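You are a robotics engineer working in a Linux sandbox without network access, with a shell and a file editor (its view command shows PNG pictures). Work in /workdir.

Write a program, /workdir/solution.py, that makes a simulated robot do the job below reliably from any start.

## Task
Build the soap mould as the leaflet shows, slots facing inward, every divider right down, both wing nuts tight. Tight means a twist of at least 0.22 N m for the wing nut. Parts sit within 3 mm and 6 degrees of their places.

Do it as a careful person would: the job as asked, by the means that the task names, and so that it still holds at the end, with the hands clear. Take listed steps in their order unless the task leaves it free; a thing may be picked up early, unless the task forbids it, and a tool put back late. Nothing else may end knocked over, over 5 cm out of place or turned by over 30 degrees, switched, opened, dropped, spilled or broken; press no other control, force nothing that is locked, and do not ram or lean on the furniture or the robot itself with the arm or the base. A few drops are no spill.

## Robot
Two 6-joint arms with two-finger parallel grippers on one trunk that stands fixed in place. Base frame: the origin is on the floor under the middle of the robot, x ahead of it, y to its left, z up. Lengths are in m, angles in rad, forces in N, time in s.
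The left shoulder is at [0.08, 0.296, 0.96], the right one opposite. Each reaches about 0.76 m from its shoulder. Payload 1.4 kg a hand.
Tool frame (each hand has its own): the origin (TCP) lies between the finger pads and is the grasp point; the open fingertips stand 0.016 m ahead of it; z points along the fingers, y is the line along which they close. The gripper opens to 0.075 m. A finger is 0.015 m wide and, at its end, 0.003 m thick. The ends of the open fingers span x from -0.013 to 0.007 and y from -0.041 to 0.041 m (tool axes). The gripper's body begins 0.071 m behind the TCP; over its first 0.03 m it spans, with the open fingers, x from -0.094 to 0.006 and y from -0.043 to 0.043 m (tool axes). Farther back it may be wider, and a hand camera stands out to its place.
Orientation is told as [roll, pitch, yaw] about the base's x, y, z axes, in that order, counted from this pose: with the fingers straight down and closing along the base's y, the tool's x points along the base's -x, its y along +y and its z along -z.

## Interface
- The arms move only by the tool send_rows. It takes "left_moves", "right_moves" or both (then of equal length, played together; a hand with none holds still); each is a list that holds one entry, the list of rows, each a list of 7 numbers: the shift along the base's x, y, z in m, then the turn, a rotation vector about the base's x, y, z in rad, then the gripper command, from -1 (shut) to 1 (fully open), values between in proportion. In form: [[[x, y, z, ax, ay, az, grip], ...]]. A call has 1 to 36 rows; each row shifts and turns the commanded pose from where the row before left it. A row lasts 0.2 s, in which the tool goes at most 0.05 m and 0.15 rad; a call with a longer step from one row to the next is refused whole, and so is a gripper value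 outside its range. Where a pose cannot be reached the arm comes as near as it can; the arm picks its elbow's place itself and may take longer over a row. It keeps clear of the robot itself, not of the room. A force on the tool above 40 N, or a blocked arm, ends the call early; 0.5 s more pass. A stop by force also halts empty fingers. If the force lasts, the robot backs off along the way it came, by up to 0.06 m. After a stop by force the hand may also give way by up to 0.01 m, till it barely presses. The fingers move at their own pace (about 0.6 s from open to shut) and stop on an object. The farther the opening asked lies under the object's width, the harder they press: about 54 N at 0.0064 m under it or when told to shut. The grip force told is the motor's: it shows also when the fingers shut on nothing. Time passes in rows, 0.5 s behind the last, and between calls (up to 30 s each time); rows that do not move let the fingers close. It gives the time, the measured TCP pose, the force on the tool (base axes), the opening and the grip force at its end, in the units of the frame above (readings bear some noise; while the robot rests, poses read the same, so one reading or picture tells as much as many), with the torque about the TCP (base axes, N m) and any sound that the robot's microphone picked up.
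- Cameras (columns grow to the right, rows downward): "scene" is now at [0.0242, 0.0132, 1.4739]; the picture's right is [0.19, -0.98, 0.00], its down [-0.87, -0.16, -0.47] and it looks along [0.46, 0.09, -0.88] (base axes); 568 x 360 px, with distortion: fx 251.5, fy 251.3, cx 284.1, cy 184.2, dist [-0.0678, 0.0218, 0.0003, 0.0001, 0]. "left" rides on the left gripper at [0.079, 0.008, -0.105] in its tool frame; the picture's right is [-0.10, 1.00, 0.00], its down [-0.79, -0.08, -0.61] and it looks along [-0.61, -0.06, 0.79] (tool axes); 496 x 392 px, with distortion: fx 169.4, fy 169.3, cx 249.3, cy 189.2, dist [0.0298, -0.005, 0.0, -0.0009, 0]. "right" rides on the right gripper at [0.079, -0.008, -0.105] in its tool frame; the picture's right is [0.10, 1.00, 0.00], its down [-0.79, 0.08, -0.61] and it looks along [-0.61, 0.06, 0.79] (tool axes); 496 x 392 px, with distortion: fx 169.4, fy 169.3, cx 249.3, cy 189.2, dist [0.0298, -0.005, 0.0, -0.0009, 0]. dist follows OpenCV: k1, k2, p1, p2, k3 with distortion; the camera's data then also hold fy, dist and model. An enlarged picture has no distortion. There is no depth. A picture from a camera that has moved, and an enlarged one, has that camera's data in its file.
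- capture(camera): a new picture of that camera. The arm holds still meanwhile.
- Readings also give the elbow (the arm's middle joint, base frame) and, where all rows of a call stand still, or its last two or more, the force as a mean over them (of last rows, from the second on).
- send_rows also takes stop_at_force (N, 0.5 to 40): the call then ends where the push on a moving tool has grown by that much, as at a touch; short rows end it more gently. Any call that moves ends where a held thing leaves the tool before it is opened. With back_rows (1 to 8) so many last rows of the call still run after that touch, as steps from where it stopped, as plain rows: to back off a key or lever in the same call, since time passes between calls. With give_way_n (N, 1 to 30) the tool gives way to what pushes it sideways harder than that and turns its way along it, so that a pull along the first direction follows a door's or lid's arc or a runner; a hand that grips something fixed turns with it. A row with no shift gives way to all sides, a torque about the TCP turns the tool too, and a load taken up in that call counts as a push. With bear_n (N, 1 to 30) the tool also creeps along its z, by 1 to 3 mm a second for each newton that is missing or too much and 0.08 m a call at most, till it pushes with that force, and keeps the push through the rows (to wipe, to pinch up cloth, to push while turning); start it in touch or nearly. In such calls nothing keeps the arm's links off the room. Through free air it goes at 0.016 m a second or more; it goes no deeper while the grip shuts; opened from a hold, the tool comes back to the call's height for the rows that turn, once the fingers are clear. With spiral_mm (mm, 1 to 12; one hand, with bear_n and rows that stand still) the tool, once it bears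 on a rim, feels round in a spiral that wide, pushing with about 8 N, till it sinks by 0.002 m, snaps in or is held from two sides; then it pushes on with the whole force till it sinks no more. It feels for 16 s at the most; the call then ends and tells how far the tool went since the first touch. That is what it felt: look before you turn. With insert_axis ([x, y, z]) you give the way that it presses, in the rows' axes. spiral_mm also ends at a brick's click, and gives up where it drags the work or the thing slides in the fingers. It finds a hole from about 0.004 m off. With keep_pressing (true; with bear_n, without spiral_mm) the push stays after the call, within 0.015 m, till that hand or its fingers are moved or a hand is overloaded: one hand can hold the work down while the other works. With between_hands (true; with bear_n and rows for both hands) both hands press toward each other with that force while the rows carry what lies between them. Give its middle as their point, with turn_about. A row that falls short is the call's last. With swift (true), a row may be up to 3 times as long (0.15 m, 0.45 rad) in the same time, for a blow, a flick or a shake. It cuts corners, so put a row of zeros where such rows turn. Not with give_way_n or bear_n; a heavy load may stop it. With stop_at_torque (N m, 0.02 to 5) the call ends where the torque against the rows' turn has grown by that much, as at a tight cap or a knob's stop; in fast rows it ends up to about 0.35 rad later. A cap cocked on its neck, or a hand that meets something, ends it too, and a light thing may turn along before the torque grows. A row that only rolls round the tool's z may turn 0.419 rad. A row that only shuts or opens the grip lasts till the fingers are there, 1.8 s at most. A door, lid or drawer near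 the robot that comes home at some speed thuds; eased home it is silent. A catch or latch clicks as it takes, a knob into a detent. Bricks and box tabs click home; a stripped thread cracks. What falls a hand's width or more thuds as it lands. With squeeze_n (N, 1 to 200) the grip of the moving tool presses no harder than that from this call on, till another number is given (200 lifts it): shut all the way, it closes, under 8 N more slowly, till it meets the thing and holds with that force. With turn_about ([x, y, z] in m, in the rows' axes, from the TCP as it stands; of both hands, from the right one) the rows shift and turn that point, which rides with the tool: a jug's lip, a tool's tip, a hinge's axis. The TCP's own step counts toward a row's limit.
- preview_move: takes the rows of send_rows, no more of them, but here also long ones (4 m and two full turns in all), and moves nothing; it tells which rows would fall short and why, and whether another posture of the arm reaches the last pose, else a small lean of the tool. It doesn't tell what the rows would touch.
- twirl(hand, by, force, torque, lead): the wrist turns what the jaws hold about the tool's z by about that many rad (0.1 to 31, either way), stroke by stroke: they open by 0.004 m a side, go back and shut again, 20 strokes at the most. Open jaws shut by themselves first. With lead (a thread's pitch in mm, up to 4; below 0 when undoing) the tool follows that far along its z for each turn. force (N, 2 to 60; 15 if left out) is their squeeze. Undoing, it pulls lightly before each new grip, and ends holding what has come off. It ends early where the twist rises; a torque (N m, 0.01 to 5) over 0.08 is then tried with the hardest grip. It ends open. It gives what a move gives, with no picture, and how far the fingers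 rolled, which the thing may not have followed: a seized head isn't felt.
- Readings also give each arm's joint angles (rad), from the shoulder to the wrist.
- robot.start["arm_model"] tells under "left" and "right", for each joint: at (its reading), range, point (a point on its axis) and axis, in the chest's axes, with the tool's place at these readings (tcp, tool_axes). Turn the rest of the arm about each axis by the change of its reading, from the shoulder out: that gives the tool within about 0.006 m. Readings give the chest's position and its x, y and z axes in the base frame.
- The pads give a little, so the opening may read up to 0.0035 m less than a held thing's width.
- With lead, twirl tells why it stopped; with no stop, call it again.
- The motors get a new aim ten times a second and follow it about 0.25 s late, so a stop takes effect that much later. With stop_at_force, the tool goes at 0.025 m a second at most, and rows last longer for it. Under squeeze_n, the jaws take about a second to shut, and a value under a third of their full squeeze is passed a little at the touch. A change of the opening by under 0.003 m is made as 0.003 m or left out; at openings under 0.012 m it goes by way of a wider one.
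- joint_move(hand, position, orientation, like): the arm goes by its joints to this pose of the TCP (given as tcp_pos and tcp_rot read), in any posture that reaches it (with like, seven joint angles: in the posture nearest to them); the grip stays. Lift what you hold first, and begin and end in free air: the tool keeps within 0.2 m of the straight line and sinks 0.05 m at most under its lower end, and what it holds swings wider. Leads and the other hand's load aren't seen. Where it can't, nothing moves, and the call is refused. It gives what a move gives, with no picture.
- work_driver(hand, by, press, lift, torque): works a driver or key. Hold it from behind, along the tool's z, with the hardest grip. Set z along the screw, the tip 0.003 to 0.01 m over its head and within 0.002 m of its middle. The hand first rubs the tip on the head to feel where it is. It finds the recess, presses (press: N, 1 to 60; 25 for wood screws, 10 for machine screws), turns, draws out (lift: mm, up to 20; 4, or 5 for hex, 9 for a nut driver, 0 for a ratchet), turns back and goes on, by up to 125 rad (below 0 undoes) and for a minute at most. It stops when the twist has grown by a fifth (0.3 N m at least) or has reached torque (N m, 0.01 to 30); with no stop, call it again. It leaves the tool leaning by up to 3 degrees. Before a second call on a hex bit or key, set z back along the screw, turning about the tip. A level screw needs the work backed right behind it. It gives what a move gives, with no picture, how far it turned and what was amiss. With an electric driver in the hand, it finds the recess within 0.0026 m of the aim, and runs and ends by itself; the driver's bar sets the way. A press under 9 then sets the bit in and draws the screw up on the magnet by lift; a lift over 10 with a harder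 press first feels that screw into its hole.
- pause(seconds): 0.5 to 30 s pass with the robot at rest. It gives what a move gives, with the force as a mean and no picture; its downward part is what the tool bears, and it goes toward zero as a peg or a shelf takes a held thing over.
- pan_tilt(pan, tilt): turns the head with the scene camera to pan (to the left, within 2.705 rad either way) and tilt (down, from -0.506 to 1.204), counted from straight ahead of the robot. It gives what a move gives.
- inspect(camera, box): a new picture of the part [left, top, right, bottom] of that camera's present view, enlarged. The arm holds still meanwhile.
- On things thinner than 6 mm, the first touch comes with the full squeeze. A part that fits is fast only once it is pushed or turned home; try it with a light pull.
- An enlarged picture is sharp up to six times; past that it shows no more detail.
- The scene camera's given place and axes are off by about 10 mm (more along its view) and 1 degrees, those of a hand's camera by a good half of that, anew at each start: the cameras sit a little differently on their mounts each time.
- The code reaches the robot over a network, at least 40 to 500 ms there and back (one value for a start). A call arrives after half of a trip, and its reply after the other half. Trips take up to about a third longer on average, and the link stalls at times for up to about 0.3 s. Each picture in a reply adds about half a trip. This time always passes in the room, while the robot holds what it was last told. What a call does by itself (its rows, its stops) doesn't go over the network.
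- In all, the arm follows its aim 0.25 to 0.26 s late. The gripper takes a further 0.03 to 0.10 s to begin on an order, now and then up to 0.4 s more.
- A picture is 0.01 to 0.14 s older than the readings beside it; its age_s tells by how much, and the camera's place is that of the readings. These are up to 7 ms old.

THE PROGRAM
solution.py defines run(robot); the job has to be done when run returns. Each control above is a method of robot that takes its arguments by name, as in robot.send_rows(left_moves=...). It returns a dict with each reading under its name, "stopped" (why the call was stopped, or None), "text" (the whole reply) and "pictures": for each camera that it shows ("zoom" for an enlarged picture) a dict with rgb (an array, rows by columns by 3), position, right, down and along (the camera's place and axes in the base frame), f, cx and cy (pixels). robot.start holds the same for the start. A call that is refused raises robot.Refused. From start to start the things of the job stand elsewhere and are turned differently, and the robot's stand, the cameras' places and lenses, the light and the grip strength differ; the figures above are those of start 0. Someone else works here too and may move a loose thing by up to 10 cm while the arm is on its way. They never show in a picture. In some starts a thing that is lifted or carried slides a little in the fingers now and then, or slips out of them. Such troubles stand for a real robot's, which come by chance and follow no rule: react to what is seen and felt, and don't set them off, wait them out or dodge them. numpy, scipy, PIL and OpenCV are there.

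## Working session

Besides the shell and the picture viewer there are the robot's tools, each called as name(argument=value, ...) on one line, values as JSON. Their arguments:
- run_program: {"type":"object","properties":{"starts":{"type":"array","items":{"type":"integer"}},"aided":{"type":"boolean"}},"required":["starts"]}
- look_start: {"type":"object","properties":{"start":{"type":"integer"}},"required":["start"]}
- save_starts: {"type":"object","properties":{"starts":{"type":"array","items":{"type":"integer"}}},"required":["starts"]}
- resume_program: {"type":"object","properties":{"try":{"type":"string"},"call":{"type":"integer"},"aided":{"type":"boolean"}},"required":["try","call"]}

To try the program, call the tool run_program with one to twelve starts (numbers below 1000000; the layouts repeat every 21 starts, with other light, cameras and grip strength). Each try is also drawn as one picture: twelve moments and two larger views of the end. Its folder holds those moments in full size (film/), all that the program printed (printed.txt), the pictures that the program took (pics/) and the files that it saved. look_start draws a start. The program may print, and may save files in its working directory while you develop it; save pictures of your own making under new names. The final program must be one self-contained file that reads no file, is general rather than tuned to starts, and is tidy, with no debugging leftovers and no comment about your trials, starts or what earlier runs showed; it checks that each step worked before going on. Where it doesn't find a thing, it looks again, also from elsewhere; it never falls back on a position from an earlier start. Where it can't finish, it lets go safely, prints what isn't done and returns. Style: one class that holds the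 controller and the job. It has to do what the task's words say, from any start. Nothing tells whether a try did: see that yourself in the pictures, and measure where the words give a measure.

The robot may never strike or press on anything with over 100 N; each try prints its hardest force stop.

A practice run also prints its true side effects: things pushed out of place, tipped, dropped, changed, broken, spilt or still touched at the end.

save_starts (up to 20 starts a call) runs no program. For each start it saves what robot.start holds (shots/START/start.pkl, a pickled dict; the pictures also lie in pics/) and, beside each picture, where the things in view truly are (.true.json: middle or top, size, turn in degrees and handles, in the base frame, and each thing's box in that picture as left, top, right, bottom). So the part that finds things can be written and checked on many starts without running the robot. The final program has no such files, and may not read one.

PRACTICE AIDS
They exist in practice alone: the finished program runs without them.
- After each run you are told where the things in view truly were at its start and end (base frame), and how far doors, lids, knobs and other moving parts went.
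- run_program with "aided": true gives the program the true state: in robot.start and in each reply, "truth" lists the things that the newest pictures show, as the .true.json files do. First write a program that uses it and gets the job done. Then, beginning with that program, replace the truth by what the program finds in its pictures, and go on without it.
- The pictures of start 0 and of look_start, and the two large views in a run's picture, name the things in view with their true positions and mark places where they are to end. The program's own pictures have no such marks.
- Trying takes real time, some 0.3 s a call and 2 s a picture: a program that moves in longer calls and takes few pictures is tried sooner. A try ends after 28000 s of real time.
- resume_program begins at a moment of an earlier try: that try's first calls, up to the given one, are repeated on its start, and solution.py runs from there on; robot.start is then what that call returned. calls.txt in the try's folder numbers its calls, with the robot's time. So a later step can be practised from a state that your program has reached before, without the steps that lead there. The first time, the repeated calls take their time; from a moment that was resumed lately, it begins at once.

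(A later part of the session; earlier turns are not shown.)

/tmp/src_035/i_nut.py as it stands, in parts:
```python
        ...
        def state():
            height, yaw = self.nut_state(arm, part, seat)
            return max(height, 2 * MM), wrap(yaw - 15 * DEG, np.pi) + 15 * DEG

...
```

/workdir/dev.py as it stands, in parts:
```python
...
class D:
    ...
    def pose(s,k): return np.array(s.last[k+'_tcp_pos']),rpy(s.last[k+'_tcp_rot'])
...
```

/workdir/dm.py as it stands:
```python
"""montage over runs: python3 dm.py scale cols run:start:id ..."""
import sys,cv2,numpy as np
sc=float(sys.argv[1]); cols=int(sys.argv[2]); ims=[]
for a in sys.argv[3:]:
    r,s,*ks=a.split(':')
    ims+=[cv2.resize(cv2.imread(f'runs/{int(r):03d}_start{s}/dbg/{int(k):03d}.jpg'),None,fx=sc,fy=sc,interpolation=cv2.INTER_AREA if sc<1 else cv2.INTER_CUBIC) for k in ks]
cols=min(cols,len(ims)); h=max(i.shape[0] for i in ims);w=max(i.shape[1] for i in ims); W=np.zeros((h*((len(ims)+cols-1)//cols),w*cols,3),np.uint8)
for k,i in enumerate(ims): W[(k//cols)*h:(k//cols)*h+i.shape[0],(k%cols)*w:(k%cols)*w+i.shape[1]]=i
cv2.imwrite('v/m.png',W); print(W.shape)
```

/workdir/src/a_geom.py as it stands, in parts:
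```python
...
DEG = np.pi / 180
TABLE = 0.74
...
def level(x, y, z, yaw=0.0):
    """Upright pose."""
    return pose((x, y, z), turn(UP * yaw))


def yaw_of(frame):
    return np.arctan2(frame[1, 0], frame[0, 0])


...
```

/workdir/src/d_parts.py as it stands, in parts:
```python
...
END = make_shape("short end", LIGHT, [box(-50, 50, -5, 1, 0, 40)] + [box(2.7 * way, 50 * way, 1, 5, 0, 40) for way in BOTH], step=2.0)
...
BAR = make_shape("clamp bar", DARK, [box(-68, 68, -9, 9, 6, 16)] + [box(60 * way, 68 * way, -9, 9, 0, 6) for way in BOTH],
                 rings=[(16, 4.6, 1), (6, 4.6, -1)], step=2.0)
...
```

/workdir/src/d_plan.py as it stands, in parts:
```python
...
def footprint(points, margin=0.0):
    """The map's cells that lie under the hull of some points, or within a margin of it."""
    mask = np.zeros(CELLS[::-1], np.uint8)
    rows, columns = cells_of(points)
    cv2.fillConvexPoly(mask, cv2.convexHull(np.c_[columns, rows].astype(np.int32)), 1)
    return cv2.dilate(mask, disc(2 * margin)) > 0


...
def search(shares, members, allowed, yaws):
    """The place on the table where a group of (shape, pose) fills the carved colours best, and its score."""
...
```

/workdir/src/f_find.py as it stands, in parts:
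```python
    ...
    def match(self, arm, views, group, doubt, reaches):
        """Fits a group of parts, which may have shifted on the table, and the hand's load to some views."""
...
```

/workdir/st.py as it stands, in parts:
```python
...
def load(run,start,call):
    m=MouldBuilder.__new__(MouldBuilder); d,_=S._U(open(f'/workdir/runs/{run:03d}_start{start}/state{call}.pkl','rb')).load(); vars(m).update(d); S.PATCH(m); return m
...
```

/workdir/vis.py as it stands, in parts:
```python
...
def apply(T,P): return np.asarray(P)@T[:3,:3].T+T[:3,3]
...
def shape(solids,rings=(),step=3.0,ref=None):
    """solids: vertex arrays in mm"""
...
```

```bash
cd /workdir && ls runs/046_start11 runs/046_start10 | head -60; grep -v '^$' runs/046_start11/printed.txt | awk '/== saved long side/{n++} n>=2' | head -120 | cut -c1-190
```

```text
runs/046_start10:
calls.txt
dbg
film.png
printed.txt
solution.py
state151.pkl
state187.pkl
state336.pkl
state485.pkl
state634.pkl

runs/046_start11:
calls.txt
dbg
film.png
printed.txt
solution.py
state102.pkl
state247.pkl
state277.pkl
state285.pkl
state347.pkl
state399.pkl
state429.pkl
state479.pkl
state568.pkl
state632.pkl
state722.pkl
state786.pkl
state894.pkl
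== saved long side call 399 t 766.1
plan short end [4.93 4.93 0.72] left slop [0 0] tip [32.53 -0.   40.38] tilt [20, 20] to [469.23  98.15 762.  ] 176
  scores [107. 107. 107.  59.  47.  45.  25.]
#97 choose l END z2.3 1.00/162 shift [ 0.2 -1.  -0.1] fix [-0.4  0.1 -0.1]
#98 look l END z3.7 0.95/154 shift [-0.3  0.5 -0.1] fix [ 1.1 -0.1 -0.1]
  approach miss [-0.6 -0.4 -0.5  0.   0.   0.2] [ 2.1 -0.2  0.7]
  width 0.0091 0.01
#99 load l END z3.5 0.95/128 shift [0. 0. 0.] fix [0. 0. 0.] held [-1.1  0.1 -1.  -0.  -0.1  0.1]
#100 load l END z3.6 0.95/114 shift [0. 0. 0.] fix [0. 0. 0.] held [-0.2 -0.2 -0.1 -0.2  0.  -0. ]
#101 look l BASE z1.8 0.98/510 0.99/310 0.95/212 1.00/100 shift [0.3 0.2 0. ] fix [ 1.  -0.1 -0.1] held [ 0.1  0.1  0.   0.  -0.  -0. ]
  watch [179 179 179 184 184 188 177 146 146 148 148 148 151 151 151] [ 0.32 -0.15  0.95]
#102 side r END z2.2 0.91/315 0.99/334 0.88/158 0.74/198 shift [0. 0. 0.] fix [0. 0. 0.]
   change [ 0.9 -0.4  0.3 -0.2  0.2  0.1]
#103 look l BASE z5.9 1.00/232 1.00/157 0.98/155 0.99/150 shift [ 0.6 -0.1  0.1] fix [-0.1  0.1 -0.1] held [-0.8  0.3 -0.   0.2 -0.1 -0. ]
  from [ 0.5 -0.1 41.   0.1 -0.  -0.1]
#104 side r END z2.5 0.91/248 1.00/269 0.87/152 0.78/190 shift [0. 0. 0.] fix [0. 0. 0.]
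   change [ 0.6 -0.2 -0.3 -0.3  0.2 -0. ]
  at [ 0.8  0.  30.1 -0.4  0.  -0. ] [-3.3  2.2 -0.6]
#105 side r END z2.6 0.79/200 1.00/258 0.88/158 0.95/137 shift [0. 0. 0.] fix [0. 0. 0.]
   change [ 0.1 -0.1  0.7 -0.2  0.1  0. ]
  at [-1.   0.1  0.1 -0.2  0.3  0. ] [0.  0.3 2.2]
#106 side r END z2.6 0.92/235 1.00/261 0.88/159 0.90/152 shift [0. 0. 0.] fix [0. 0. 0.]
   change [-0.8  0.1 -0.3 -0.2 -0.  -0. ]
  at [-0.8  0.1 -0.3 -0.2 -0.  -0. ] [-1.5  0.8 -1.9]
== saved short end call 429 t 822.0
plan short end [ inf 8.21 0.39] left slop [0 0] tip [-1.  0. 41.] tilt [0, 0] to [420. 330. 740.] 90
  scores [76. 76. 61. 59. 52. 41. 31.]
#107 choose l END z2.1 1.00/118 shift [-2.4  3.   0.1] fix [-0.1 -0.  -0. ]
#108 look l END z3.1 0.97/136 shift [ 1.6 -1.2 -0. ] fix [-0.6  0.   0. ]
  approach miss [ 1.   0.2 -0.3  0.   0.3  0.1] [-7.9  1.   1.4]
  width 0.0091 0.01
#109 load l END z2.8 0.90/112 shift [0. 0. 0.] fix [0. 0. 0.] held [-0.1 -0.  -1.2 -0.1 -0.   0.1]
#110 load l END z2.8 0.92/116 shift [0. 0. 0.] fix [0. 0. 0.] held [-0.1  0.1  0.1 -0.2  0.1 -0.1]
  put [ 0.  -2.  -1.7 -0.5 -0.1 -0.1] [-5.2 -0.8  2.9]
#111 look l END z3.3 0.99/117 shift [-0.3  0.7  0.1] fix [-1.5  0.  -0. ]
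plan short end [5.37 5.37 0.73] left slop [0 0] tip [-32.53   0.    40.38] tilt [20, 20] to [457.48 -85.29 762.  ] -4
  scores [90. 89. 80. 53. 48. 41. 35.]
#112 choose l END z2.4 0.93/165 shift [-0.6  7.  -0. ] fix [-2.3  0.   0.1]
#113 look l END z3.7 0.84/155 shift [ 0.3 -2.2  0. ] fix [-1.2  0.   0. ]
  approach miss [-0.6  0.  -1.1 -0.1  0.1  0.1] [0.2 0.3 0.7]
  width 0.0089 0.01
#114 load l END z3.5 0.93/113 shift [0. 0. 0.] fix [0. 0. 0.] held [ 5.1 -0.1 -4.3 -0.3 -0.1  0. ]
#115 load l END z3.6 0.81/72 shift [0. 0. 0.] fix [0. 0. 0.] held [ 0.4 -0.1 -0.3  0.1 -0.1 -0.1]
#116 look l BASE z1.6 0.99/458 0.99/271 0.96/209 0.89/147 0.89/83 shift [-1.8  0.2 -0.1] fix [-1.   0.1 -0.1] held [-0.1 -0.1 -0.   0.   0.  -0.1]
  watch [174 171 171 141 137 137 138 138 138 125 125 125 111 110 110] [ 0.44 -0.38  0.95]
#117 side r END z3.5 0.56/290 0.93/159 0.97/153 0.00/0 0.86/156 shift [0. 0. 0.] fix [0. 0. 0.]
   change [-0.5  0.6  0.   0.5  0.2 -0. ]
#118 look l BASE z6.0 1.00/205 0.83/145 0.94/158 0.00/0 1.00/120 shift [ 0.6 -0.6  0.1] fix [ 0.2 -0.   0.1] held [ 0.5 -0.3  0.  -0.1 -0.1  0.2]
  from [-0.3 -0.1 41.4  0.  -0.  -0.1]
#119 side r END z4.2 0.32/204 0.93/180 0.97/87 0.00/72 0.76/142 shift [0. 0. 0.] fix [0. 0. 0.]
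   change [-0.7  0.5 -0.4  0.8 -0.1 -0. ]
  at [-0.2 -0.5 32.6  0.6 -0.2 -0.2] [ 1.7 -1.4 -0.3]
#120 side r END z4.4 0.30/201 0.94/208 0.97/78 1.00/30 0.98/120 shift [0. 0. 0.] fix [0. 0. 0.]
   change [-0.1  0.3  0.2  1.  -0.2  0. ]
  at [ 1.4 -0.2  0.8  0.8 -0.4  0.1] [ 4.5 -4.3  3.2]
#121 side r END z4.4 0.29/218 0.92/210 1.00/189 1.00/30 1.00/101 shift [0. 0. 0.] fix [0. 0. 0.]
   change [ 0.7  0.  -0.2  0.2 -0.2  0. ]
  at [ 0.7  0.  -0.2  0.2 -0.2  0. ] [-0.8  2.8 -2. ]
== saved short end call 479 t 921.8
plan long divider [2.53 2.53 1.52] right slop [0 0] tip [-23.79   0.    36.93] tilt [10, 10] to [462.5    6.16 762.  ] 86
#122 look r SPINE z2.2 0.86/123 0.99/184 0.58/158 0.92/187 0.92/187 shift [0.5 0.7 0.2] fix [ 1.1  0.  -0.3]
#123 look r SPINE z2.2 0.82/118 0.97/194 0.87/110 0.94/183 1.00/75 shift [ 0.7 -0.3 -0. ] fix [-0.4 -0.  -0.1]
  approach miss [ 0.  -0.3 -0.8 -0.1 -0.   0. ] [0.2 0.7 0.8]
  width 0.003 0.004
#124 load r SPINE z2.1 0.94/97 shift [0. 0. 0.] fix [0. 0. 0.] held [ 2.1 -0.1 -0.3 -0.3 -0.7 -0. ]
#125 load r SPINE z2.1 0.94/103 shift [0. 0. 0.] fix [0. 0. 0.] held [-0.  -0.   0.1 -0.3 -0.  -0. ]
#126 look r BASE z1.4 0.11/151 1.00/289 0.98/266 0.79/111 0.71/26 0.96/99 shift [-0.6  1.2  0.3] fix [-0.3 -0.3 -0.1] held [ 0.  -0.   0.  -0.1 -0.   0.1]
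  watch [240 218 192 192 189 177 177 177 154 154 154 152 152 137 137] [0.17 0.04 0.95]
#127 side l SPINE z1.9 0.91/411 0.91/253 0.94/205 0.41/97 0.00/118 0.67/171 shift [0. 0. 0.] fix [0. 0. 0.]
   change [-0.7  0.   1.8  0.1  0.9  0. ]
#128 look r BASE z6.0 0.00/78 1.00/244 1.00/203 0.76/153 1.00/17 0.98/133 shift [ 1.2 -0.9 -0.2] fix [-0.   0.1  0.1] held [-0.1 -0.1  0.   0.2 -0.  -0.1]
  from [-0.1  0.1 41.8  0.1  0.   0. ]
#129 side l SPINE z1.9 0.92/413 0.94/94 0.92/202 0.47/53 0.00/67 0.99/216 shift [0. 0. 0.] fix [0. 0. 0.]
   change [ 0.4  0.2  0.1  0.1 -0.1 -0. ]
  at [ 0.5 -1.1 40.7 -0.6 -0.1 -0.1] [0.3 0.1 2.2]
#130 look r BASE z6.0 0.00/76 0.99/236 0.98/207 0.77/154 0.67/21 0.97/132 shift [ 0.4 -0.4 -0. ] fix [0.5 0.  0. ] held [-0.4 -0.2 -0.  -0.1 -0.   0. ]
  from [ 0.1 -0.2 41.7 -0.1  0.   0. ]
#131 side l SPINE z1.9 0.91/409 0.94/93 0.89/201 0.41/51 0.00/66 0.99/211 shift [0. 0. 0.] fix [0. 0. 0.]
   change [ 0.1  0.1 -0.3  0.2  0.2 -0. ]
  at [ 0.5 -1.8 40.4 -0.5  0.2 -0.1] [-0.9  0.2  2.6]
#132 look r BASE z6.0 0.00/81 0.99/236 0.99/198 0.78/155 0.20/18 0.98/136 shift [-0.1  1.4  0.1] fix [-0.9 -0.1  0.1] held [-0.1 -0.1  0.  -0.2 -0.   0. ]
  from [-0.7  0.1 41.1  0.2  0.1 -0.1]
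#133 side l SPINE z1.9 0.94/408 0.91/86 0.91/200 0.47/54 0.11/70 0.99/216 shift [0. 0. 0.] fix [0. 0. 0.]
   change [ 1.3  0.2  1.   0.2 -0.  -0. ]
  at [ 1.  -0.9 40.5 -0.4  0.  -0.2] [-2.5 -1.2  1.8]
#134 look r BASE z6.0 0.00/77 0.99/234 0.98/206 0.77/146 0.50/19 0.98/138 shift [-0.2 -1.  -0.1] fix [ 0.7  0.2 -0.1] held [-1.6 -0.3 -0.  -0.1 -0.  -0. ]
  from [-0.1 -0.5 42.1 -0.1 -0.1 -0.1]
#135 side l SPINE z1.9 0.91/405 0.91/94 0.90/200 0.47/51 0.00/74 1.00/222 shift [0. 0. 0.] fix [0. 0. 0.]
   change [ 0.5  0.1 -1.  -0.   0.3 -0. ]
  at [ 0.5 -1.8 40.1 -1.   0.3 -0.1] [1.2 1.8 3.8]
#136 look r BASE z6.0 0.00/75 0.99/240 0.99/203 0.78/158 0.50/20 0.97/135 shift [-0.   0.5  0. ] fix [ 0. -0.  0.] held [-0.5 -0.1  0.  -0.  -0.   0.1]
  from [ 0.9 -0.3 41.1 -0.  -0.1  0.1]
#137 side l SPINE z1.9 0.93/407 0.94/98 0.92/201 0.47/52 0.10/72 0.97/214 shift [0. 0. 0.] fix [0. 0. 0.]
   change [-0.   0.  -0.2  0.2 -0.  -0. ]
  at [-0.8 -1.9 40.5 -0.5  0.1 -0.3] [-0.1  0.5  4. ]
#138 look r BASE z6.0 0.00/74 0.99/233 0.99/213 0.74/155 0.44/21 0.99/135 shift [ 0.1 -0.1 -0. ] fix [-0.1 -0.   0.1] held [ 0.1 -0.   0.  -0.2 -0.  -0. ]
  from [-0.1  0.2 41.4  0.1 -0.  -0. ]
#139 side l SPINE z1.9 0.90/405 0.97/94 0.91/202 0.47/66 0.30/65 0.97/210 shift [0. 0. 0.] fix [0. 0. 0.]
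   change [ 0.6  0.   0.4  0.2 -1.3 -0. ]
  at [ 4.3 -2.3 37.5 -0.3 -2.2  0. ] [0.5 0.1 1.4]
#140 look r BASE z6.1 0.00/64 1.00/233 0.98/205 0.72/152 0.17/19 0.98/135 shift [-0.1 -0.   0. ] fix [0.1 0.  0. ] held [ 0.1 -0.   0.  -0.2 -0.   0. ]
  from [-0.1  0.7 40.8  0.1  0.2  0. ]
#141 side l SPINE z1.9 0.91/403 0.94/94 0.94/205 0.41/49 0.18/70 1.00/216 shift [0. 0. 0.] fix [0. 0. 0.]
   change [ 0.5  0.1 -0.1 -0.1  0.3 -0. ]
  at [-0.4 -0.8 39.8 -0.8  0.5 -0. ] [-3.3 -2.6  2.6]
#142 look r BASE z6.0 0.00/76 0.99/240 0.98/188 0.82/155 1.00/20 0.98/136 shift [-1.   1.2  0.2] fix [-0.5 -0.  -0.1] held [-0.6 -0.1  0.   0.  -0.   0.1]
  from [-1.2  0.6 40.2 -0.   0.2 -0.1]
#143 side l SPINE z1.9 0.93/399 0.94/82 0.94/204 0.41/66 0.18/64 0.99/212 shift [0. 0. 0.] fix [0. 0. 0.]
   change [ 1.5  0.3 -0.1  0.1 -0.5 -0. ]
  at [ 5.5 -3.  37.6 -0.4 -1.7 -0. ] [1.9 0.6 2.1]
#144 look r BASE z6.0 0.00/74 1.00/228 0.98/199 0.82/146 1.00/19 0.99/143 shift [ 0.9 -1.9 -0.3] fix [0.8 0.1 0. ] held [-1.1 -0.3 -0.  -0.1 -0.   0. ]
  from [-0.9  0.6 40.6  0.1  0.2 -0. ]
#145 side l SPINE z1.9 0.92/410 0.94/82 0.94/204 0.50/67 0.27/63 0.99/216 shift [0. 0. 0.] fix [0. 0. 0.]
   change [ 0.2  0.1  0.1  0.1 -1.1 -0. ]
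  at [ 4.5 -1.8 37.2 -0.3 -2.3  0.1] [-1.3 -1.2  1.4]
Setback: the long divider would not go in.
  in build > work > fit_in > insert > lower call 568 t 1114.0
== saved trouble call 568 t 1114.0
#146 load r SPINE z2.1 0.97/98 shift [0. 0. 0.] fix [0. 0. 0.] held [ 0.8 -0.1 -1.5 -0.3 -0.4  0. ]
  put [ 2.3 -0.8 -2.7 -0.  -0.6 -0. ] [-0.8  1.1  1.5]
```

```bash
cd /workdir && grep -v '^$' runs/046_start11/printed.txt | awk '/located short end/{n++} n>=1' | head -40 | cut -c1-190
```

```text
located short end [0.87 0.32 0.33] [472.  22. 740.] 107
  scores [163. 125.   2.   2. -12. -12.]
#11 choose l END z3.7 1.00/254 shift [1.1 0.2 0. ] fix [-0.8 -0.1  0.5]
  scores [171. 171. 129. 129.  87.  87.  66.  66.]
#12 choose l END z2.8 1.00/264 shift [-0.2 -0.1  0. ] fix [-0.2 -0.1  0.1]
  lead 42.18323558337332
located short end [0.69 0.29 0.33] [492. 240. 740.] -5
  scores [165. 124.  -2.  -2. -16. -16.]
#13 choose l END z3.2 0.99/260 shift [0.4 0.3 0.8] fix [-0.1  0.4  0.2]
  scores [170. 170. 128. 128.  75.  75.  66.  66.]
#14 choose l END z2.9 0.99/259 shift [-0.  -0.1  0.1] fix [0.1 0.1 0.2]
  lead 42.371911760185455
located wing nut [0.61 0.4  0.49] [ 389.56 -288.68  747.57] 119
  scores [ 76.  75.  62.  34.   8. -14. -14. -16.]
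#15 choose r NUT z4.9 0.91/158 shift [ 1.4  1.3 -0. ] fix [-1.8 -0.   0. ]
  scores [ 70.  70. -42. -45.]
#16 choose r NUT z6.0 0.88/154 shift [-0.4 -0.   0.3] fix [-0.8 -0.   0. ]
  lead inf
located wing nut [0.57 0.36 0.43] [ 399.51 -134.47  747.57] -9
  scores [ 87.  86.  86.  17.   6. -11. -12. -17.]
#17 choose r NUT z4.7 0.94/174 shift [-1.9 -0.1 29.8] fix [-1.5 -0.   0. ]
  scores [ 82.  82. -36. -38.]
#18 choose r NUT z6.0 0.90/172 shift [-0.5 -0.2  0.2] fix [-0.7 -0.  -0. ]
  lead inf
== saved stock call 102 t 176.2
plan clamp bar [2.73 2.73 0.69] right slop [0 0] tip [23.79 -0.   25.93] tilt [10, 10] to [ 450. -420.  740.] 90
  scores [114. 113.  80.  71.  59.  56.  45.]
#19 choose r BAR z2.0 0.89/176 shift [ -3.2 -10.5   0.4] fix [-1.5 -0.  -0. ]
#20 look r BAR z3.0 0.92/182 shift [ 2.1 -1.  -0.3] fix [-0.8 -0.1  0.1]
  approach miss [-0.2  0.8 -1.   0.1 -0.  -0.1] [-4.5 -4.   0.6]
  width 0.0169 0.018000000000000002
#21 load r BAR z2.9 0.96/151 shift [0. 0. 0.] fix [0. 0. 0.] held [-0.4 -0.  -1.5 -0.1  0.3 -0.2]
#22 load r BAR z2.9 0.73/124 shift [0. 0. 0.] fix [0. 0. 0.] held [ 0.1  0.1  0.4 -0.   0.3 -0.1]
  put [-1.  -0.6 -1.9 -0.2  0.2  0.2] [-0.9  0.8  1. ]
#23 look r BAR z3.0 0.99/196 shift [-0.2  0.5  0.2] fix [-1.6  0.1 -0. ]
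plan short end [2.4 2.4 0.4] left slop [0 0] tip [ 1.79 -0.   40.93] tilt [10, 10] to [390. 270. 740.] 90
  scores [109. 109. 108.  60.  48.  42.  31.]
#24 choose l END z2.1 1.00/164 shift [  2.4 -11.6  -0.2] fix [-0.4  0.2  0. ]
#25 look l END z3.1 1.00/163 shift [ 0.2 -1.1  0. ] fix [0.3 0.1 0. ]
  approach miss [-0.6  0.7 -1.2 -0.1 -0.1  0.1] [ 1.6 -1.4  0.4]
```

```bash
cd /workdir && grep -n -E 'short end|END|Setback|lead|== saved' runs/046_start11/printed.txt | head -70 | cut -c1-170
```

```text
9:  lead inf
15:  lead 136.49362852511683
21:  lead 90.54107339221835
27:  lead inf
33:  lead inf
34:located short end [0.87 0.32 0.33] [472.  22. 740.] 107
36:#11 choose l END z3.7 1.00/254 shift [1.1 0.2 0. ] fix [-0.8 -0.1  0.5]
38:#12 choose l END z2.8 1.00/264 shift [-0.2 -0.1  0. ] fix [-0.2 -0.1  0.1]
39:  lead 42.18323558337332
40:located short end [0.69 0.29 0.33] [492. 240. 740.] -5
42:#13 choose l END z3.2 0.99/260 shift [0.4 0.3 0.8] fix [-0.1  0.4  0.2]
44:#14 choose l END z2.9 0.99/259 shift [-0.  -0.1  0.1] fix [0.1 0.1 0.2]
45:  lead 42.371911760185455
51:  lead inf
57:  lead inf
58:== saved stock call 102 t 176.2
69:plan short end [2.4 2.4 0.4] left slop [0 0] tip [ 1.79 -0.   40.93] tilt [10, 10] to [390. 270. 740.] 90
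71:#24 choose l END z2.1 1.00/164 shift [  2.4 -11.6  -0.2] fix [-0.4  0.2  0. ]
72:#25 look l END z3.1 1.00/163 shift [ 0.2 -1.1  0. ] fix [0.3 0.1 0. ]
75:#26 load l END z2.8 0.98/110 shift [0. 0. 0.] fix [0. 0. 0.] held [-0.5  0.3 -0.   0.1  0.3 -0.1]
76:#27 load l END z2.9 0.86/110 shift [0. 0. 0.] fix [0. 0. 0.] held [-0.  -0.1  0.  -0.1  0.  -0. ]
78:#28 look l END z3.2 1.00/165 shift [-0.6  0.8 -0. ] fix [-1.1  0.1 -0.1]
131:== saved base call 247 t 472.3
155:== saved long side call 277 t 526.8
163:Setback: the long side slipped out of the jaws.
165:== saved trouble call 285 t 547.7
171:  lead inf
177:  lead inf
183:  lead 140.66980236706416
189:  lead inf
195:  lead inf
196:located short end [0.74 0.33 0.32] [488. 240. 740.] -4
198:#74 choose l END z3.9 0.93/125 shift [ 4.1 -1.7 -0.5] fix [-0.3 -0.   0.1]
200:#75 choose l END z2.9 0.92/125 shift [-0.   0.3  0.1] fix [-0.1 -0.   0. ]
201:  lead 21.321206654679912
202:located short end [0.7  0.4  0.41] [386. 270. 740.] 91
204:#76 choose l END z3.8 1.00/253 shift [ 5.9  1.  -0.7] fix [ 0.2 -0.2  0.4]
206:#77 choose l END z2.8 1.00/263 shift [-0.1 -0.   0. ] fix [-0.2 -0.   0.1]
207:  lead 42.558837631862275
213:  lead inf
219:  lead inf
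220:== saved stock call 347 t 660.0
254:== saved long side call 399 t 766.1
255:plan short end [4.93 4.93 0.72] left slop [0 0] tip [32.53 -0.   40.38] tilt [20, 20] to [469.23  98.15 762.  ] 176
257:#97 choose l END z2.3 1.00/162 shift [ 0.2 -1.  -0.1] fix [-0.4  0.1 -0.1]
258:#98 look l END z3.7 0.95/154 shift [-0.3  0.5 -0.1] fix [ 1.1 -0.1 -0.1]
261:#99 load l END z3.5 0.95/128 shift [0. 0. 0.] fix [0. 0. 0.] held [-1.1  0.1 -1.  -0.  -0.1  0.1]
262:#100 load l END z3.6 0.95/114 shift [0. 0. 0.] fix [0. 0. 0.] held [-0.2 -0.2 -0.1 -0.2  0.  -0. ]
265:#102 side r END z2.2 0.91/315 0.99/334 0.88/158 0.74/198 shift [0. 0. 0.] fix [0. 0. 0.]
269:#104 side r END z2.5 0.91/248 1.00/269 0.87/152 0.78/190 shift [0. 0. 0.] fix [0. 0. 0.]
272:#105 side r END z2.6 0.79/200 1.00/258 0.88/158 0.95/137 shift [0. 0. 0.] fix [0. 0. 0.]
275:#106 side r END z2.6 0.92/235 1.00/261 0.88/159 0.90/152 shift [0. 0. 0.] fix [0. 0. 0.]
278:== saved short end call 429 t 822.0
279:plan short end [ inf 8.21 0.39] left slop [0 0] tip [-1.  0. 41.] tilt [0, 0] to [420. 330. 740.] 90
281:#107 choose l END z2.1 1.00/118 shift [-2.4  3.   0.1] fix [-0.1 -0.  -0. ]
282:#108 look l END z3.1 0.97/136 shift [ 1.6 -1.2 -0. ] fix [-0.6  0.   0. ]
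285:#109 load l END z2.8 0.90/112 shift [0. 0. 0.] fix [0. 0. 0.] held [-0.1 -0.  -1.2 -0.1 -0.   0.1]
286:#110 load l END z2.8 0.92/116 shift [0. 0. 0.] fix [0. 0. 0.] held [-0.1  0.1  0.1 -0.2  0.1 -0.1]
288:#111 look l END z3.3 0.99/117 shift [-0.3  0.7  0.1] fix [-1.5  0.  -0. ]
289:plan short end [5.37 5.37 0.73] left slop [0 0] tip [-32.53   0.    40.38] tilt [20, 20] to [457.48 -85.29 762.  ] -4
291:#112 choose l END z2.4 0.93/165 shift [-0.6  7.  -0. ] fix [-2.3  0.   0.1]
292:#113 look l END z3.7 0.84/155 shift [ 0.3 -2.2  0. ] fix [-1.2  0.   0. ]
295:#114 load l END z3.5 0.93/113 shift [0. 0. 0.] fix [0. 0. 0.] held [ 5.1 -0.1 -4.3 -0.3 -0.1  0. ]
296:#115 load l END z3.6 0.81/72 shift [0. 0. 0.] fix [0. 0. 0.] held [ 0.4 -0.1 -0.3  0.1 -0.1 -0.1]
299:#117 side r END z3.5 0.56/290 0.93/159 0.97/153 0.00/0 0.86/156 shift [0. 0. 0.] fix [0. 0. 0.]
303:#119 side r END z4.2 0.32/204 0.93/180 0.97/87 0.00/72 0.76/142 shift [0. 0. 0.] fix [0. 0. 0.]
306:#120 side r END z4.4 0.30/201 0.94/208 0.97/78 1.00/30 0.98/120 shift [0. 0. 0.] fix [0. 0. 0.]
309:#121 side r END z4.4 0.29/218 0.92/210 1.00/189 1.00/30 1.00/101 shift [0. 0. 0.] fix [0. 0. 0.]
312:== saved short end call 479 t 921.8
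369:Setback: the long divider would not go in.
```

```bash
cd /workdir && export OMP_NUM_THREADS=1 && python3 -c "
from st import *
for c in (102,247,285,347,429,479):
    m=load(46,11,c)
    print(c,[((p.pose[:3,3]*1e3).round(),round(yaw_of(p.pose)/DEG)) for p in m.parts if p.shape is END])
"; sed -n 196,207p runs/046_start11/printed.txt; python3 dm.py 1 3 46:11:14:75:77:97:112:114
```

```text
102 [(array([473.,  22., 740.]), 107), (array([492., 240., 740.]), -4)]
247 [(array([391., 270., 740.]), 90), (array([492., 240., 740.]), -4)]
285 [(array([391., 270., 740.]), 90), (array([492., 240., 740.]), -4)]
347 [(array([492., 238., 740.]), 175), (array([392., 271., 740.]), 90)]
429 [(array([492., 238., 740.]), 175), (array([470.,  98., 762.]), 176)]
479 [(array([456., -86., 762.]), -4), (array([470.,  98., 762.]), 176)]
located short end [0.74 0.33 0.32] [488. 240. 740.] -4
  scores [81. 78. -0. -0. -7. -7.]
#74 choose l END z3.9 0.93/125 shift [ 4.1 -1.7 -0.5] fix [-0.3 -0.   0.1]
  scores [82. 82. 61. 61. 43. 41. 41. 41.]
#75 choose l END z2.9 0.92/125 shift [-0.   0.3  0.1] fix [-0.1 -0.   0. ]
  lead 21.321206654679912
located short end [0.7  0.4  0.41] [386. 270. 740.] 91
  scores [165. 125.   3.   3. -11. -11.]
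#76 choose l END z3.8 1.00/253 shift [ 5.9  1.  -0.7] fix [ 0.2 -0.2  0.4]
  scores [173. 173. 130. 130.  89.  89.  73.  67.]
#77 choose l END z2.8 1.00/263 shift [-0.1 -0.   0. ] fix [-0.2 -0.   0.1]
  lead 42.558837631862275
(776, 1488, 3)
```

View /workdir/v/m.png

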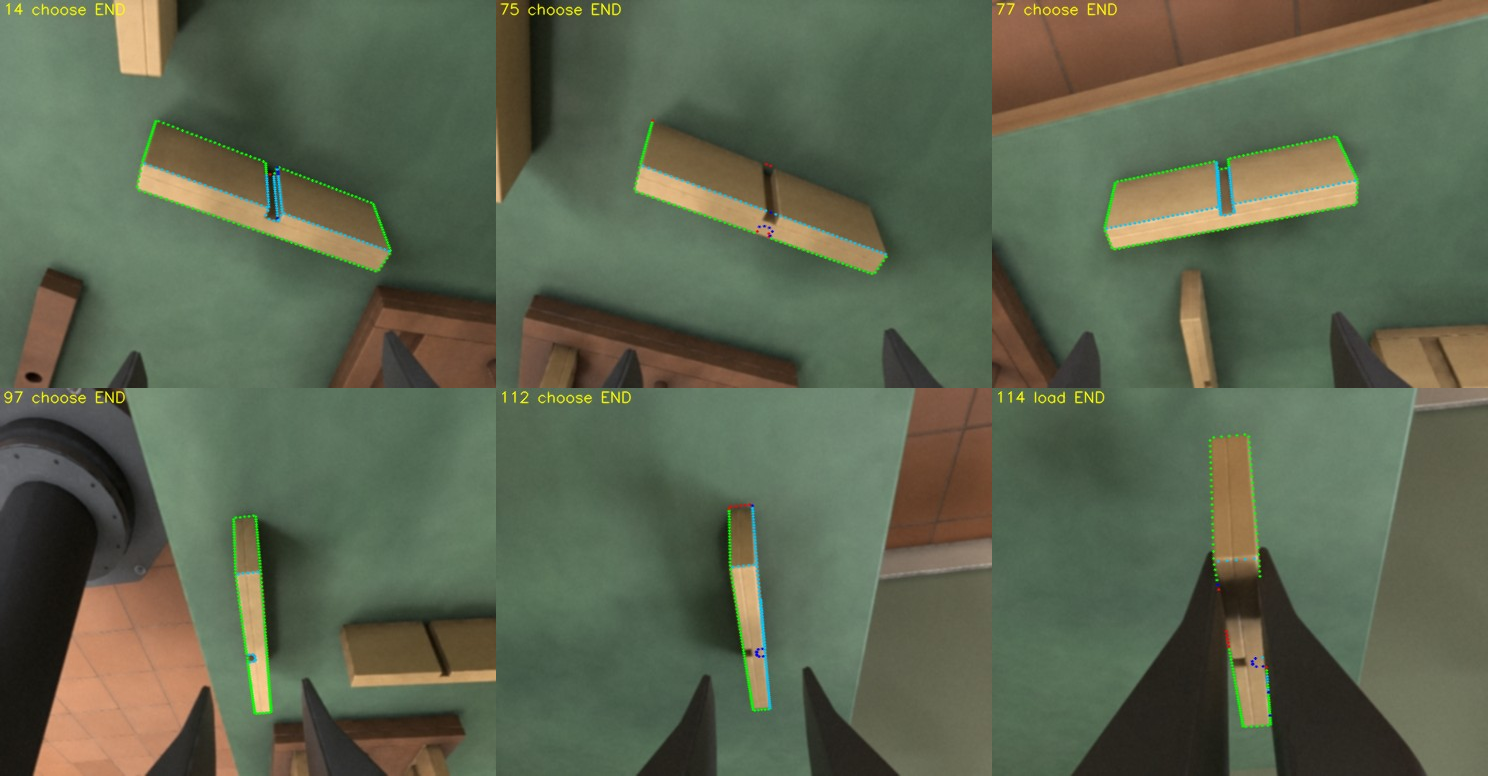

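```bash
cd /workdir && export OMP_NUM_THREADS=1 && grep -h '^edge' runs/04*/printed.txt; grep -E 'plan|put |Setback|located|edge' runs/046_start10/printed.txt | head -50 | cut -c1-170; python3 -c "
from st import *
m=load(46,10,151)
img=np.zeros((*m.top.shape,3),np.uint8); img[m.top]=(60,60,60); img[m.ground]=(0,130,0)
for p in m.parts: img[footprint(apply(p.pose,p.shape.corners))]=(200,200,255)
img[footprint(apply(level(.36,.48,TABLE,150*DEG),BAR.corners))]=(0,0,255)
img=cv2.resize(img[::-1,::-1],None,fx=1.5,fy=1.5)
cv2.imwrite('v/a.png',img)
"; ls shots/10/pics; cat shots/10/pics/*scene.true.json | head -c 600
```

```text
edge 0.26027671792072943 -0.00899636498490326
edge 0.3706203797348782 -0.019620265121697737
edge 0.2686767070051885 0.008135576616951815
edge 0.1746075111516945 -0.055345991162609916
edge 0.27100773981828424 -0.0036887531443404575
edge 0.371018272195808 -0.004584947049130611
edge 0.3672043505428033 -0.012792314339592112
edge 0.22495100727352882 0.06529298781447793
edge 0.27644922069334676 0.020649264775339154
edge 0.2593304502310806 -0.012406911776538805
edge 0.3698854450357029 -0.023126392868513184
edge 0.17426638846031395 -0.0536115396860381
edge 0.26323802582644995 0.015168683592752403
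edge 0.371018272195808 -0.004584947049130611
located divider block [0.36] [ 636.62 -366.22  740.  ] -97
located long side [0.48 0.19 0.22] [466. 288. 740.] -94
located long side [0.46 0.24 0.24] [532. 236. 740.] -84
located clamp bar [0.55 0.44 0.45] [422. 142. 740.] 96
located clamp bar [0.43 0.33 0.32] [338. 446. 740.] -90
located clamp bar [0.44 0.33 0.36] [300. 450. 740.] -48
located clamp bar [0.56 0.47 0.47] [684. 200. 740.] -43
located short end [0.76 0.34 0.35] [402. 302. 740.] 64
located short end [0.48 0.3  0.25] [686.  74. 740.] 72
located wing nut [0.49 0.34 0.44] [ 488.7  -385.07  747.57] 160
located wing nut [0.47 0.41 0.36] [ 506.1  -507.54  747.57] 125
plan long side [1.91 1.91 0.51] left slop [0 0] tip [54.  0. 46.] tilt [0, 0] to [390. 540. 740.] 150
  put [ 0.6  0.6 -1.  -0.2 -0.2  0.1] [-2.  -2.1  3.2]
plan clamp bar [1.78 1.78 0.3 ] left slop [0 0] tip [-1.  0. 26.] tilt [0, 0] to [360. 480. 740.] 150
  put [ 0.1  0.  -3.  -0.   0.2  0.2] [0.3 0.2 1.7]
Setback: the clamp bar did not stay as it was set down.
located base [0.46] [ 464. -110.  740.] 87
located divider block [0.34] [ 632.82 -368.65  740.  ] -95
located long side [0.5  0.26 0.25] [464. 290. 740.] -94
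located long side [0.42 0.25 0.29] [388. 540. 740.] 150
located clamp bar [0.54 0.49 0.55] [688. 204. 756.] -42
located clamp bar [0.52 0.37 0.47] [342. 458. 740.] -90
located clamp bar [0.47 0.33 0.31] [308. 548. 740.] -138
located clamp bar [0.47 0.33 0.38] [342. 446. 740.] 91
located clamp bar [0.4 0.3 0.3] [302. 446. 740.] -48
located clamp bar [0.37 0.26 0.26] [268. 478. 740.] 127
Setback: a clamp bar is nowhere to be seen.
located base [0.45] [ 462. -116.  740.] 88
located divider block [0.34] [ 632.85 -368.66  740.  ] -95
located long side [0.52 0.28 0.24] [464. 290. 740.] -95
located long side [0.41 0.26 0.28] [388. 542. 740.] -30
located clamp bar [0.55 0.45 0.55] [686. 200. 740.] -42
located clamp bar [0.54 0.39 0.44] [342. 462. 740.] -90
located clamp bar [0.44 0.31 0.31] [274. 544. 740.] 69
located clamp bar [0.5  0.35 0.43] [342. 448. 740.] 91
located clamp bar [0.39 0.28 0.27] [280. 468. 740.] -41
located clamp bar [0.45 0.36 0.35] [348. 588. 740.] -39
Setback: a clamp bar is nowhere to be seen.
located base [0.45] [ 464. -110.  740.] 88
located divider block [0.34] [ 633.06 -368.97  740.  ] -93
located long side [0.51 0.27 0.26] [464. 288. 740.] -94
located long side [0.43 0.27 0.25] [388. 540. 740.] 150
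located clamp bar [0.57 0.46 0.53] [682. 200. 740.] -45
located clamp bar [0.53 0.39 0.47] [342. 464. 740.] -89
located clamp bar [0.46 0.32 0.35] [276. 544. 740.] 71
located clamp bar [0.51 0.35 0.43] [342. 452. 740.] -90
located clamp bar [0.39 0.3  0.29] [300. 444. 740.] 130
located clamp bar [0.42 0.25 0.26] [300. 440. 740.] -50
Setback: a clamp bar is nowhere to be seen.
000_left.json
000_left.png
000_left.true.json
000_right.json
000_right.png
000_right.true.json
000_scene.json
000_scene.png
000_scene.true.json
{"time_s": 0.0, "things": [{"name": "mould base", "centre": [0.465, -0.114, 0.784], "size": [0.27, 0.15, 0.088], "yaw": -92.0, "tilt": 0, "foot_top_z": [0.74, 0.828], "box": [238, 170, 336, 263]}, {"name": "long mould side", "centre": [0.467, 0.287, 0.764], "size": [0.244, 0.012, 0.048], "yaw": -94.0, "tilt": 0, "foot_top_z": [0.74, 0.788], "box": [193, 103, 232, 158]}, {"name": "short mould end", "centre": [0.691, 0.075, 0.76], "size": [0.1, 0.01, 0.04], "yaw": -113.0, "tilt": 0, "foot_top_z": [0.74, 0.78], "box": [298, 122, 310, 152]}, {"name": "clamp bar", "centre": [0.421, 0.14, 0.748], "s
```

View /workdir/v/a.png

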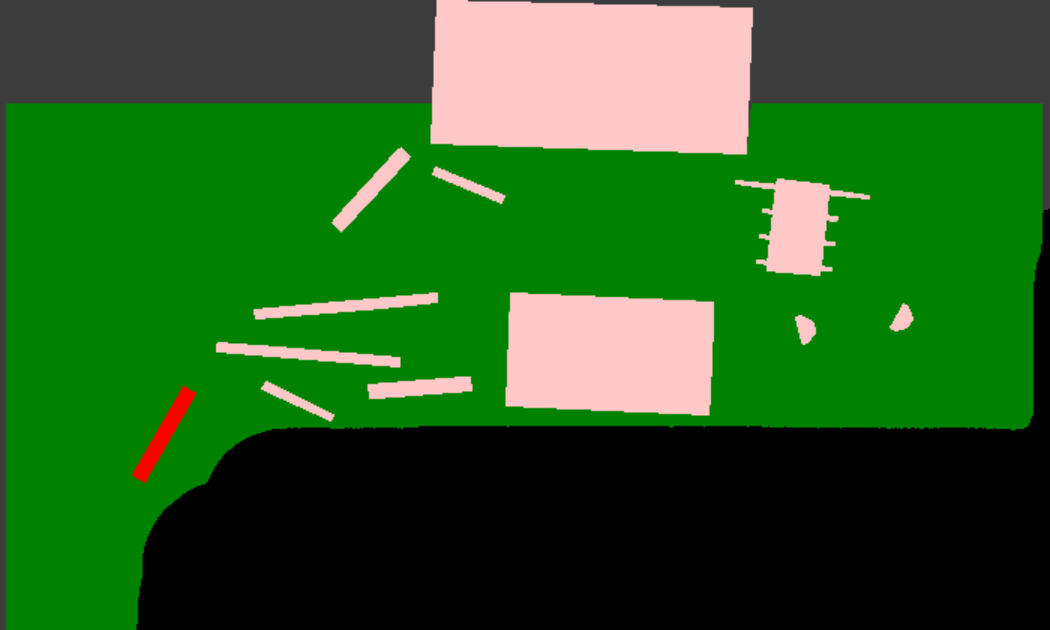

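View /workdir/runs/046_start10/film.png

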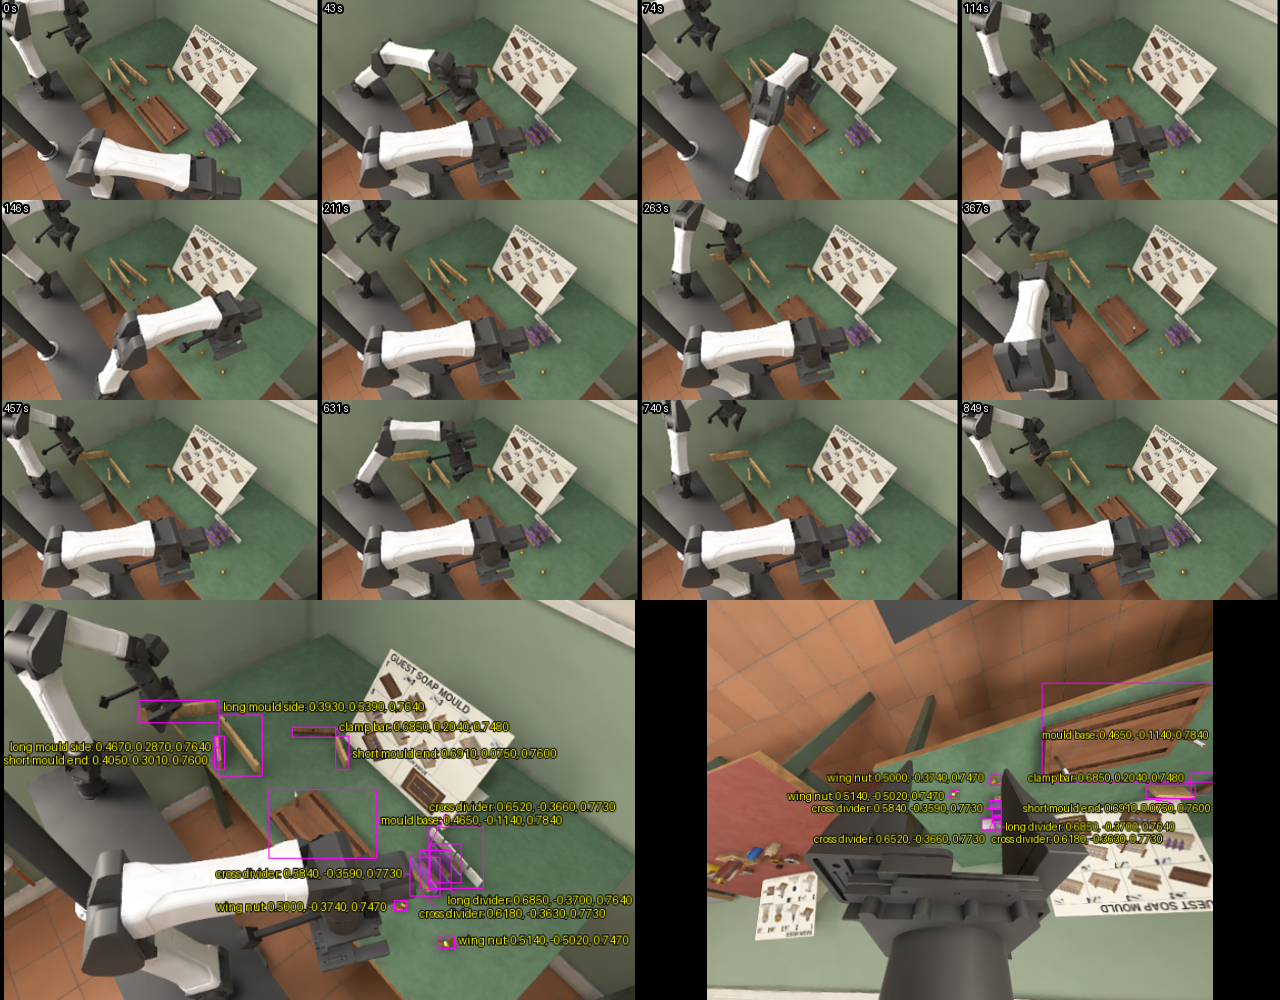

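```bash
cd /workdir && export OMP_NUM_THREADS=1 && python3 -c "
from st import *
import re
best={}
for d in sorted(glob.glob('runs/0[34]*_start*')):
    r,s=map(int,re.match(r'runs/(\d+)_start(\d+)',d).groups())
    fs=glob.glob(d+'/state*.pkl')
    if fs and r>=35: best[s]=(r,min(int(re.search(r'state(\d+)',f)[1]) for f in fs))
ims=[]
for s in range(20):
    img=np.zeros((420,700,3),np.uint8)
    if s in best:
        m=load(best[s][0],s,best[s][1])
        img[m.top]=(60,60,60); img[m.ground]=(0,130,0)
        for p in m.parts: img[footprint(apply(p.pose,p.shape.corners))]=(200,200,255)
    img=cv2.resize(img[::-1,::-1],None,fx=.5,fy=.5); cv2.putText(img,str(s),(3,20),0,.7,(0,255,255),2); img[:,-2:]=255; img[-2:]=255
    ims.append(img)
cv2.imwrite('v/a.png',np.vstack([np.hstack(ims[i:i+4]) for i in range(0,20,4)]))
ims=[cv2.resize(cv2.imread(f'shots/{s}/pics/000_scene.png'),(380,240)) for s in range(20)]
for s,i in enumerate(ims): cv2.putText(i,str(s),(3,20),0,.7,(0,255,255),2)
cv2.imwrite('v/b.png',np.vstack([np.hstack(ims[i:i+4]) for i in range(0,20,4)]))
"
```

```text
(no output)
```

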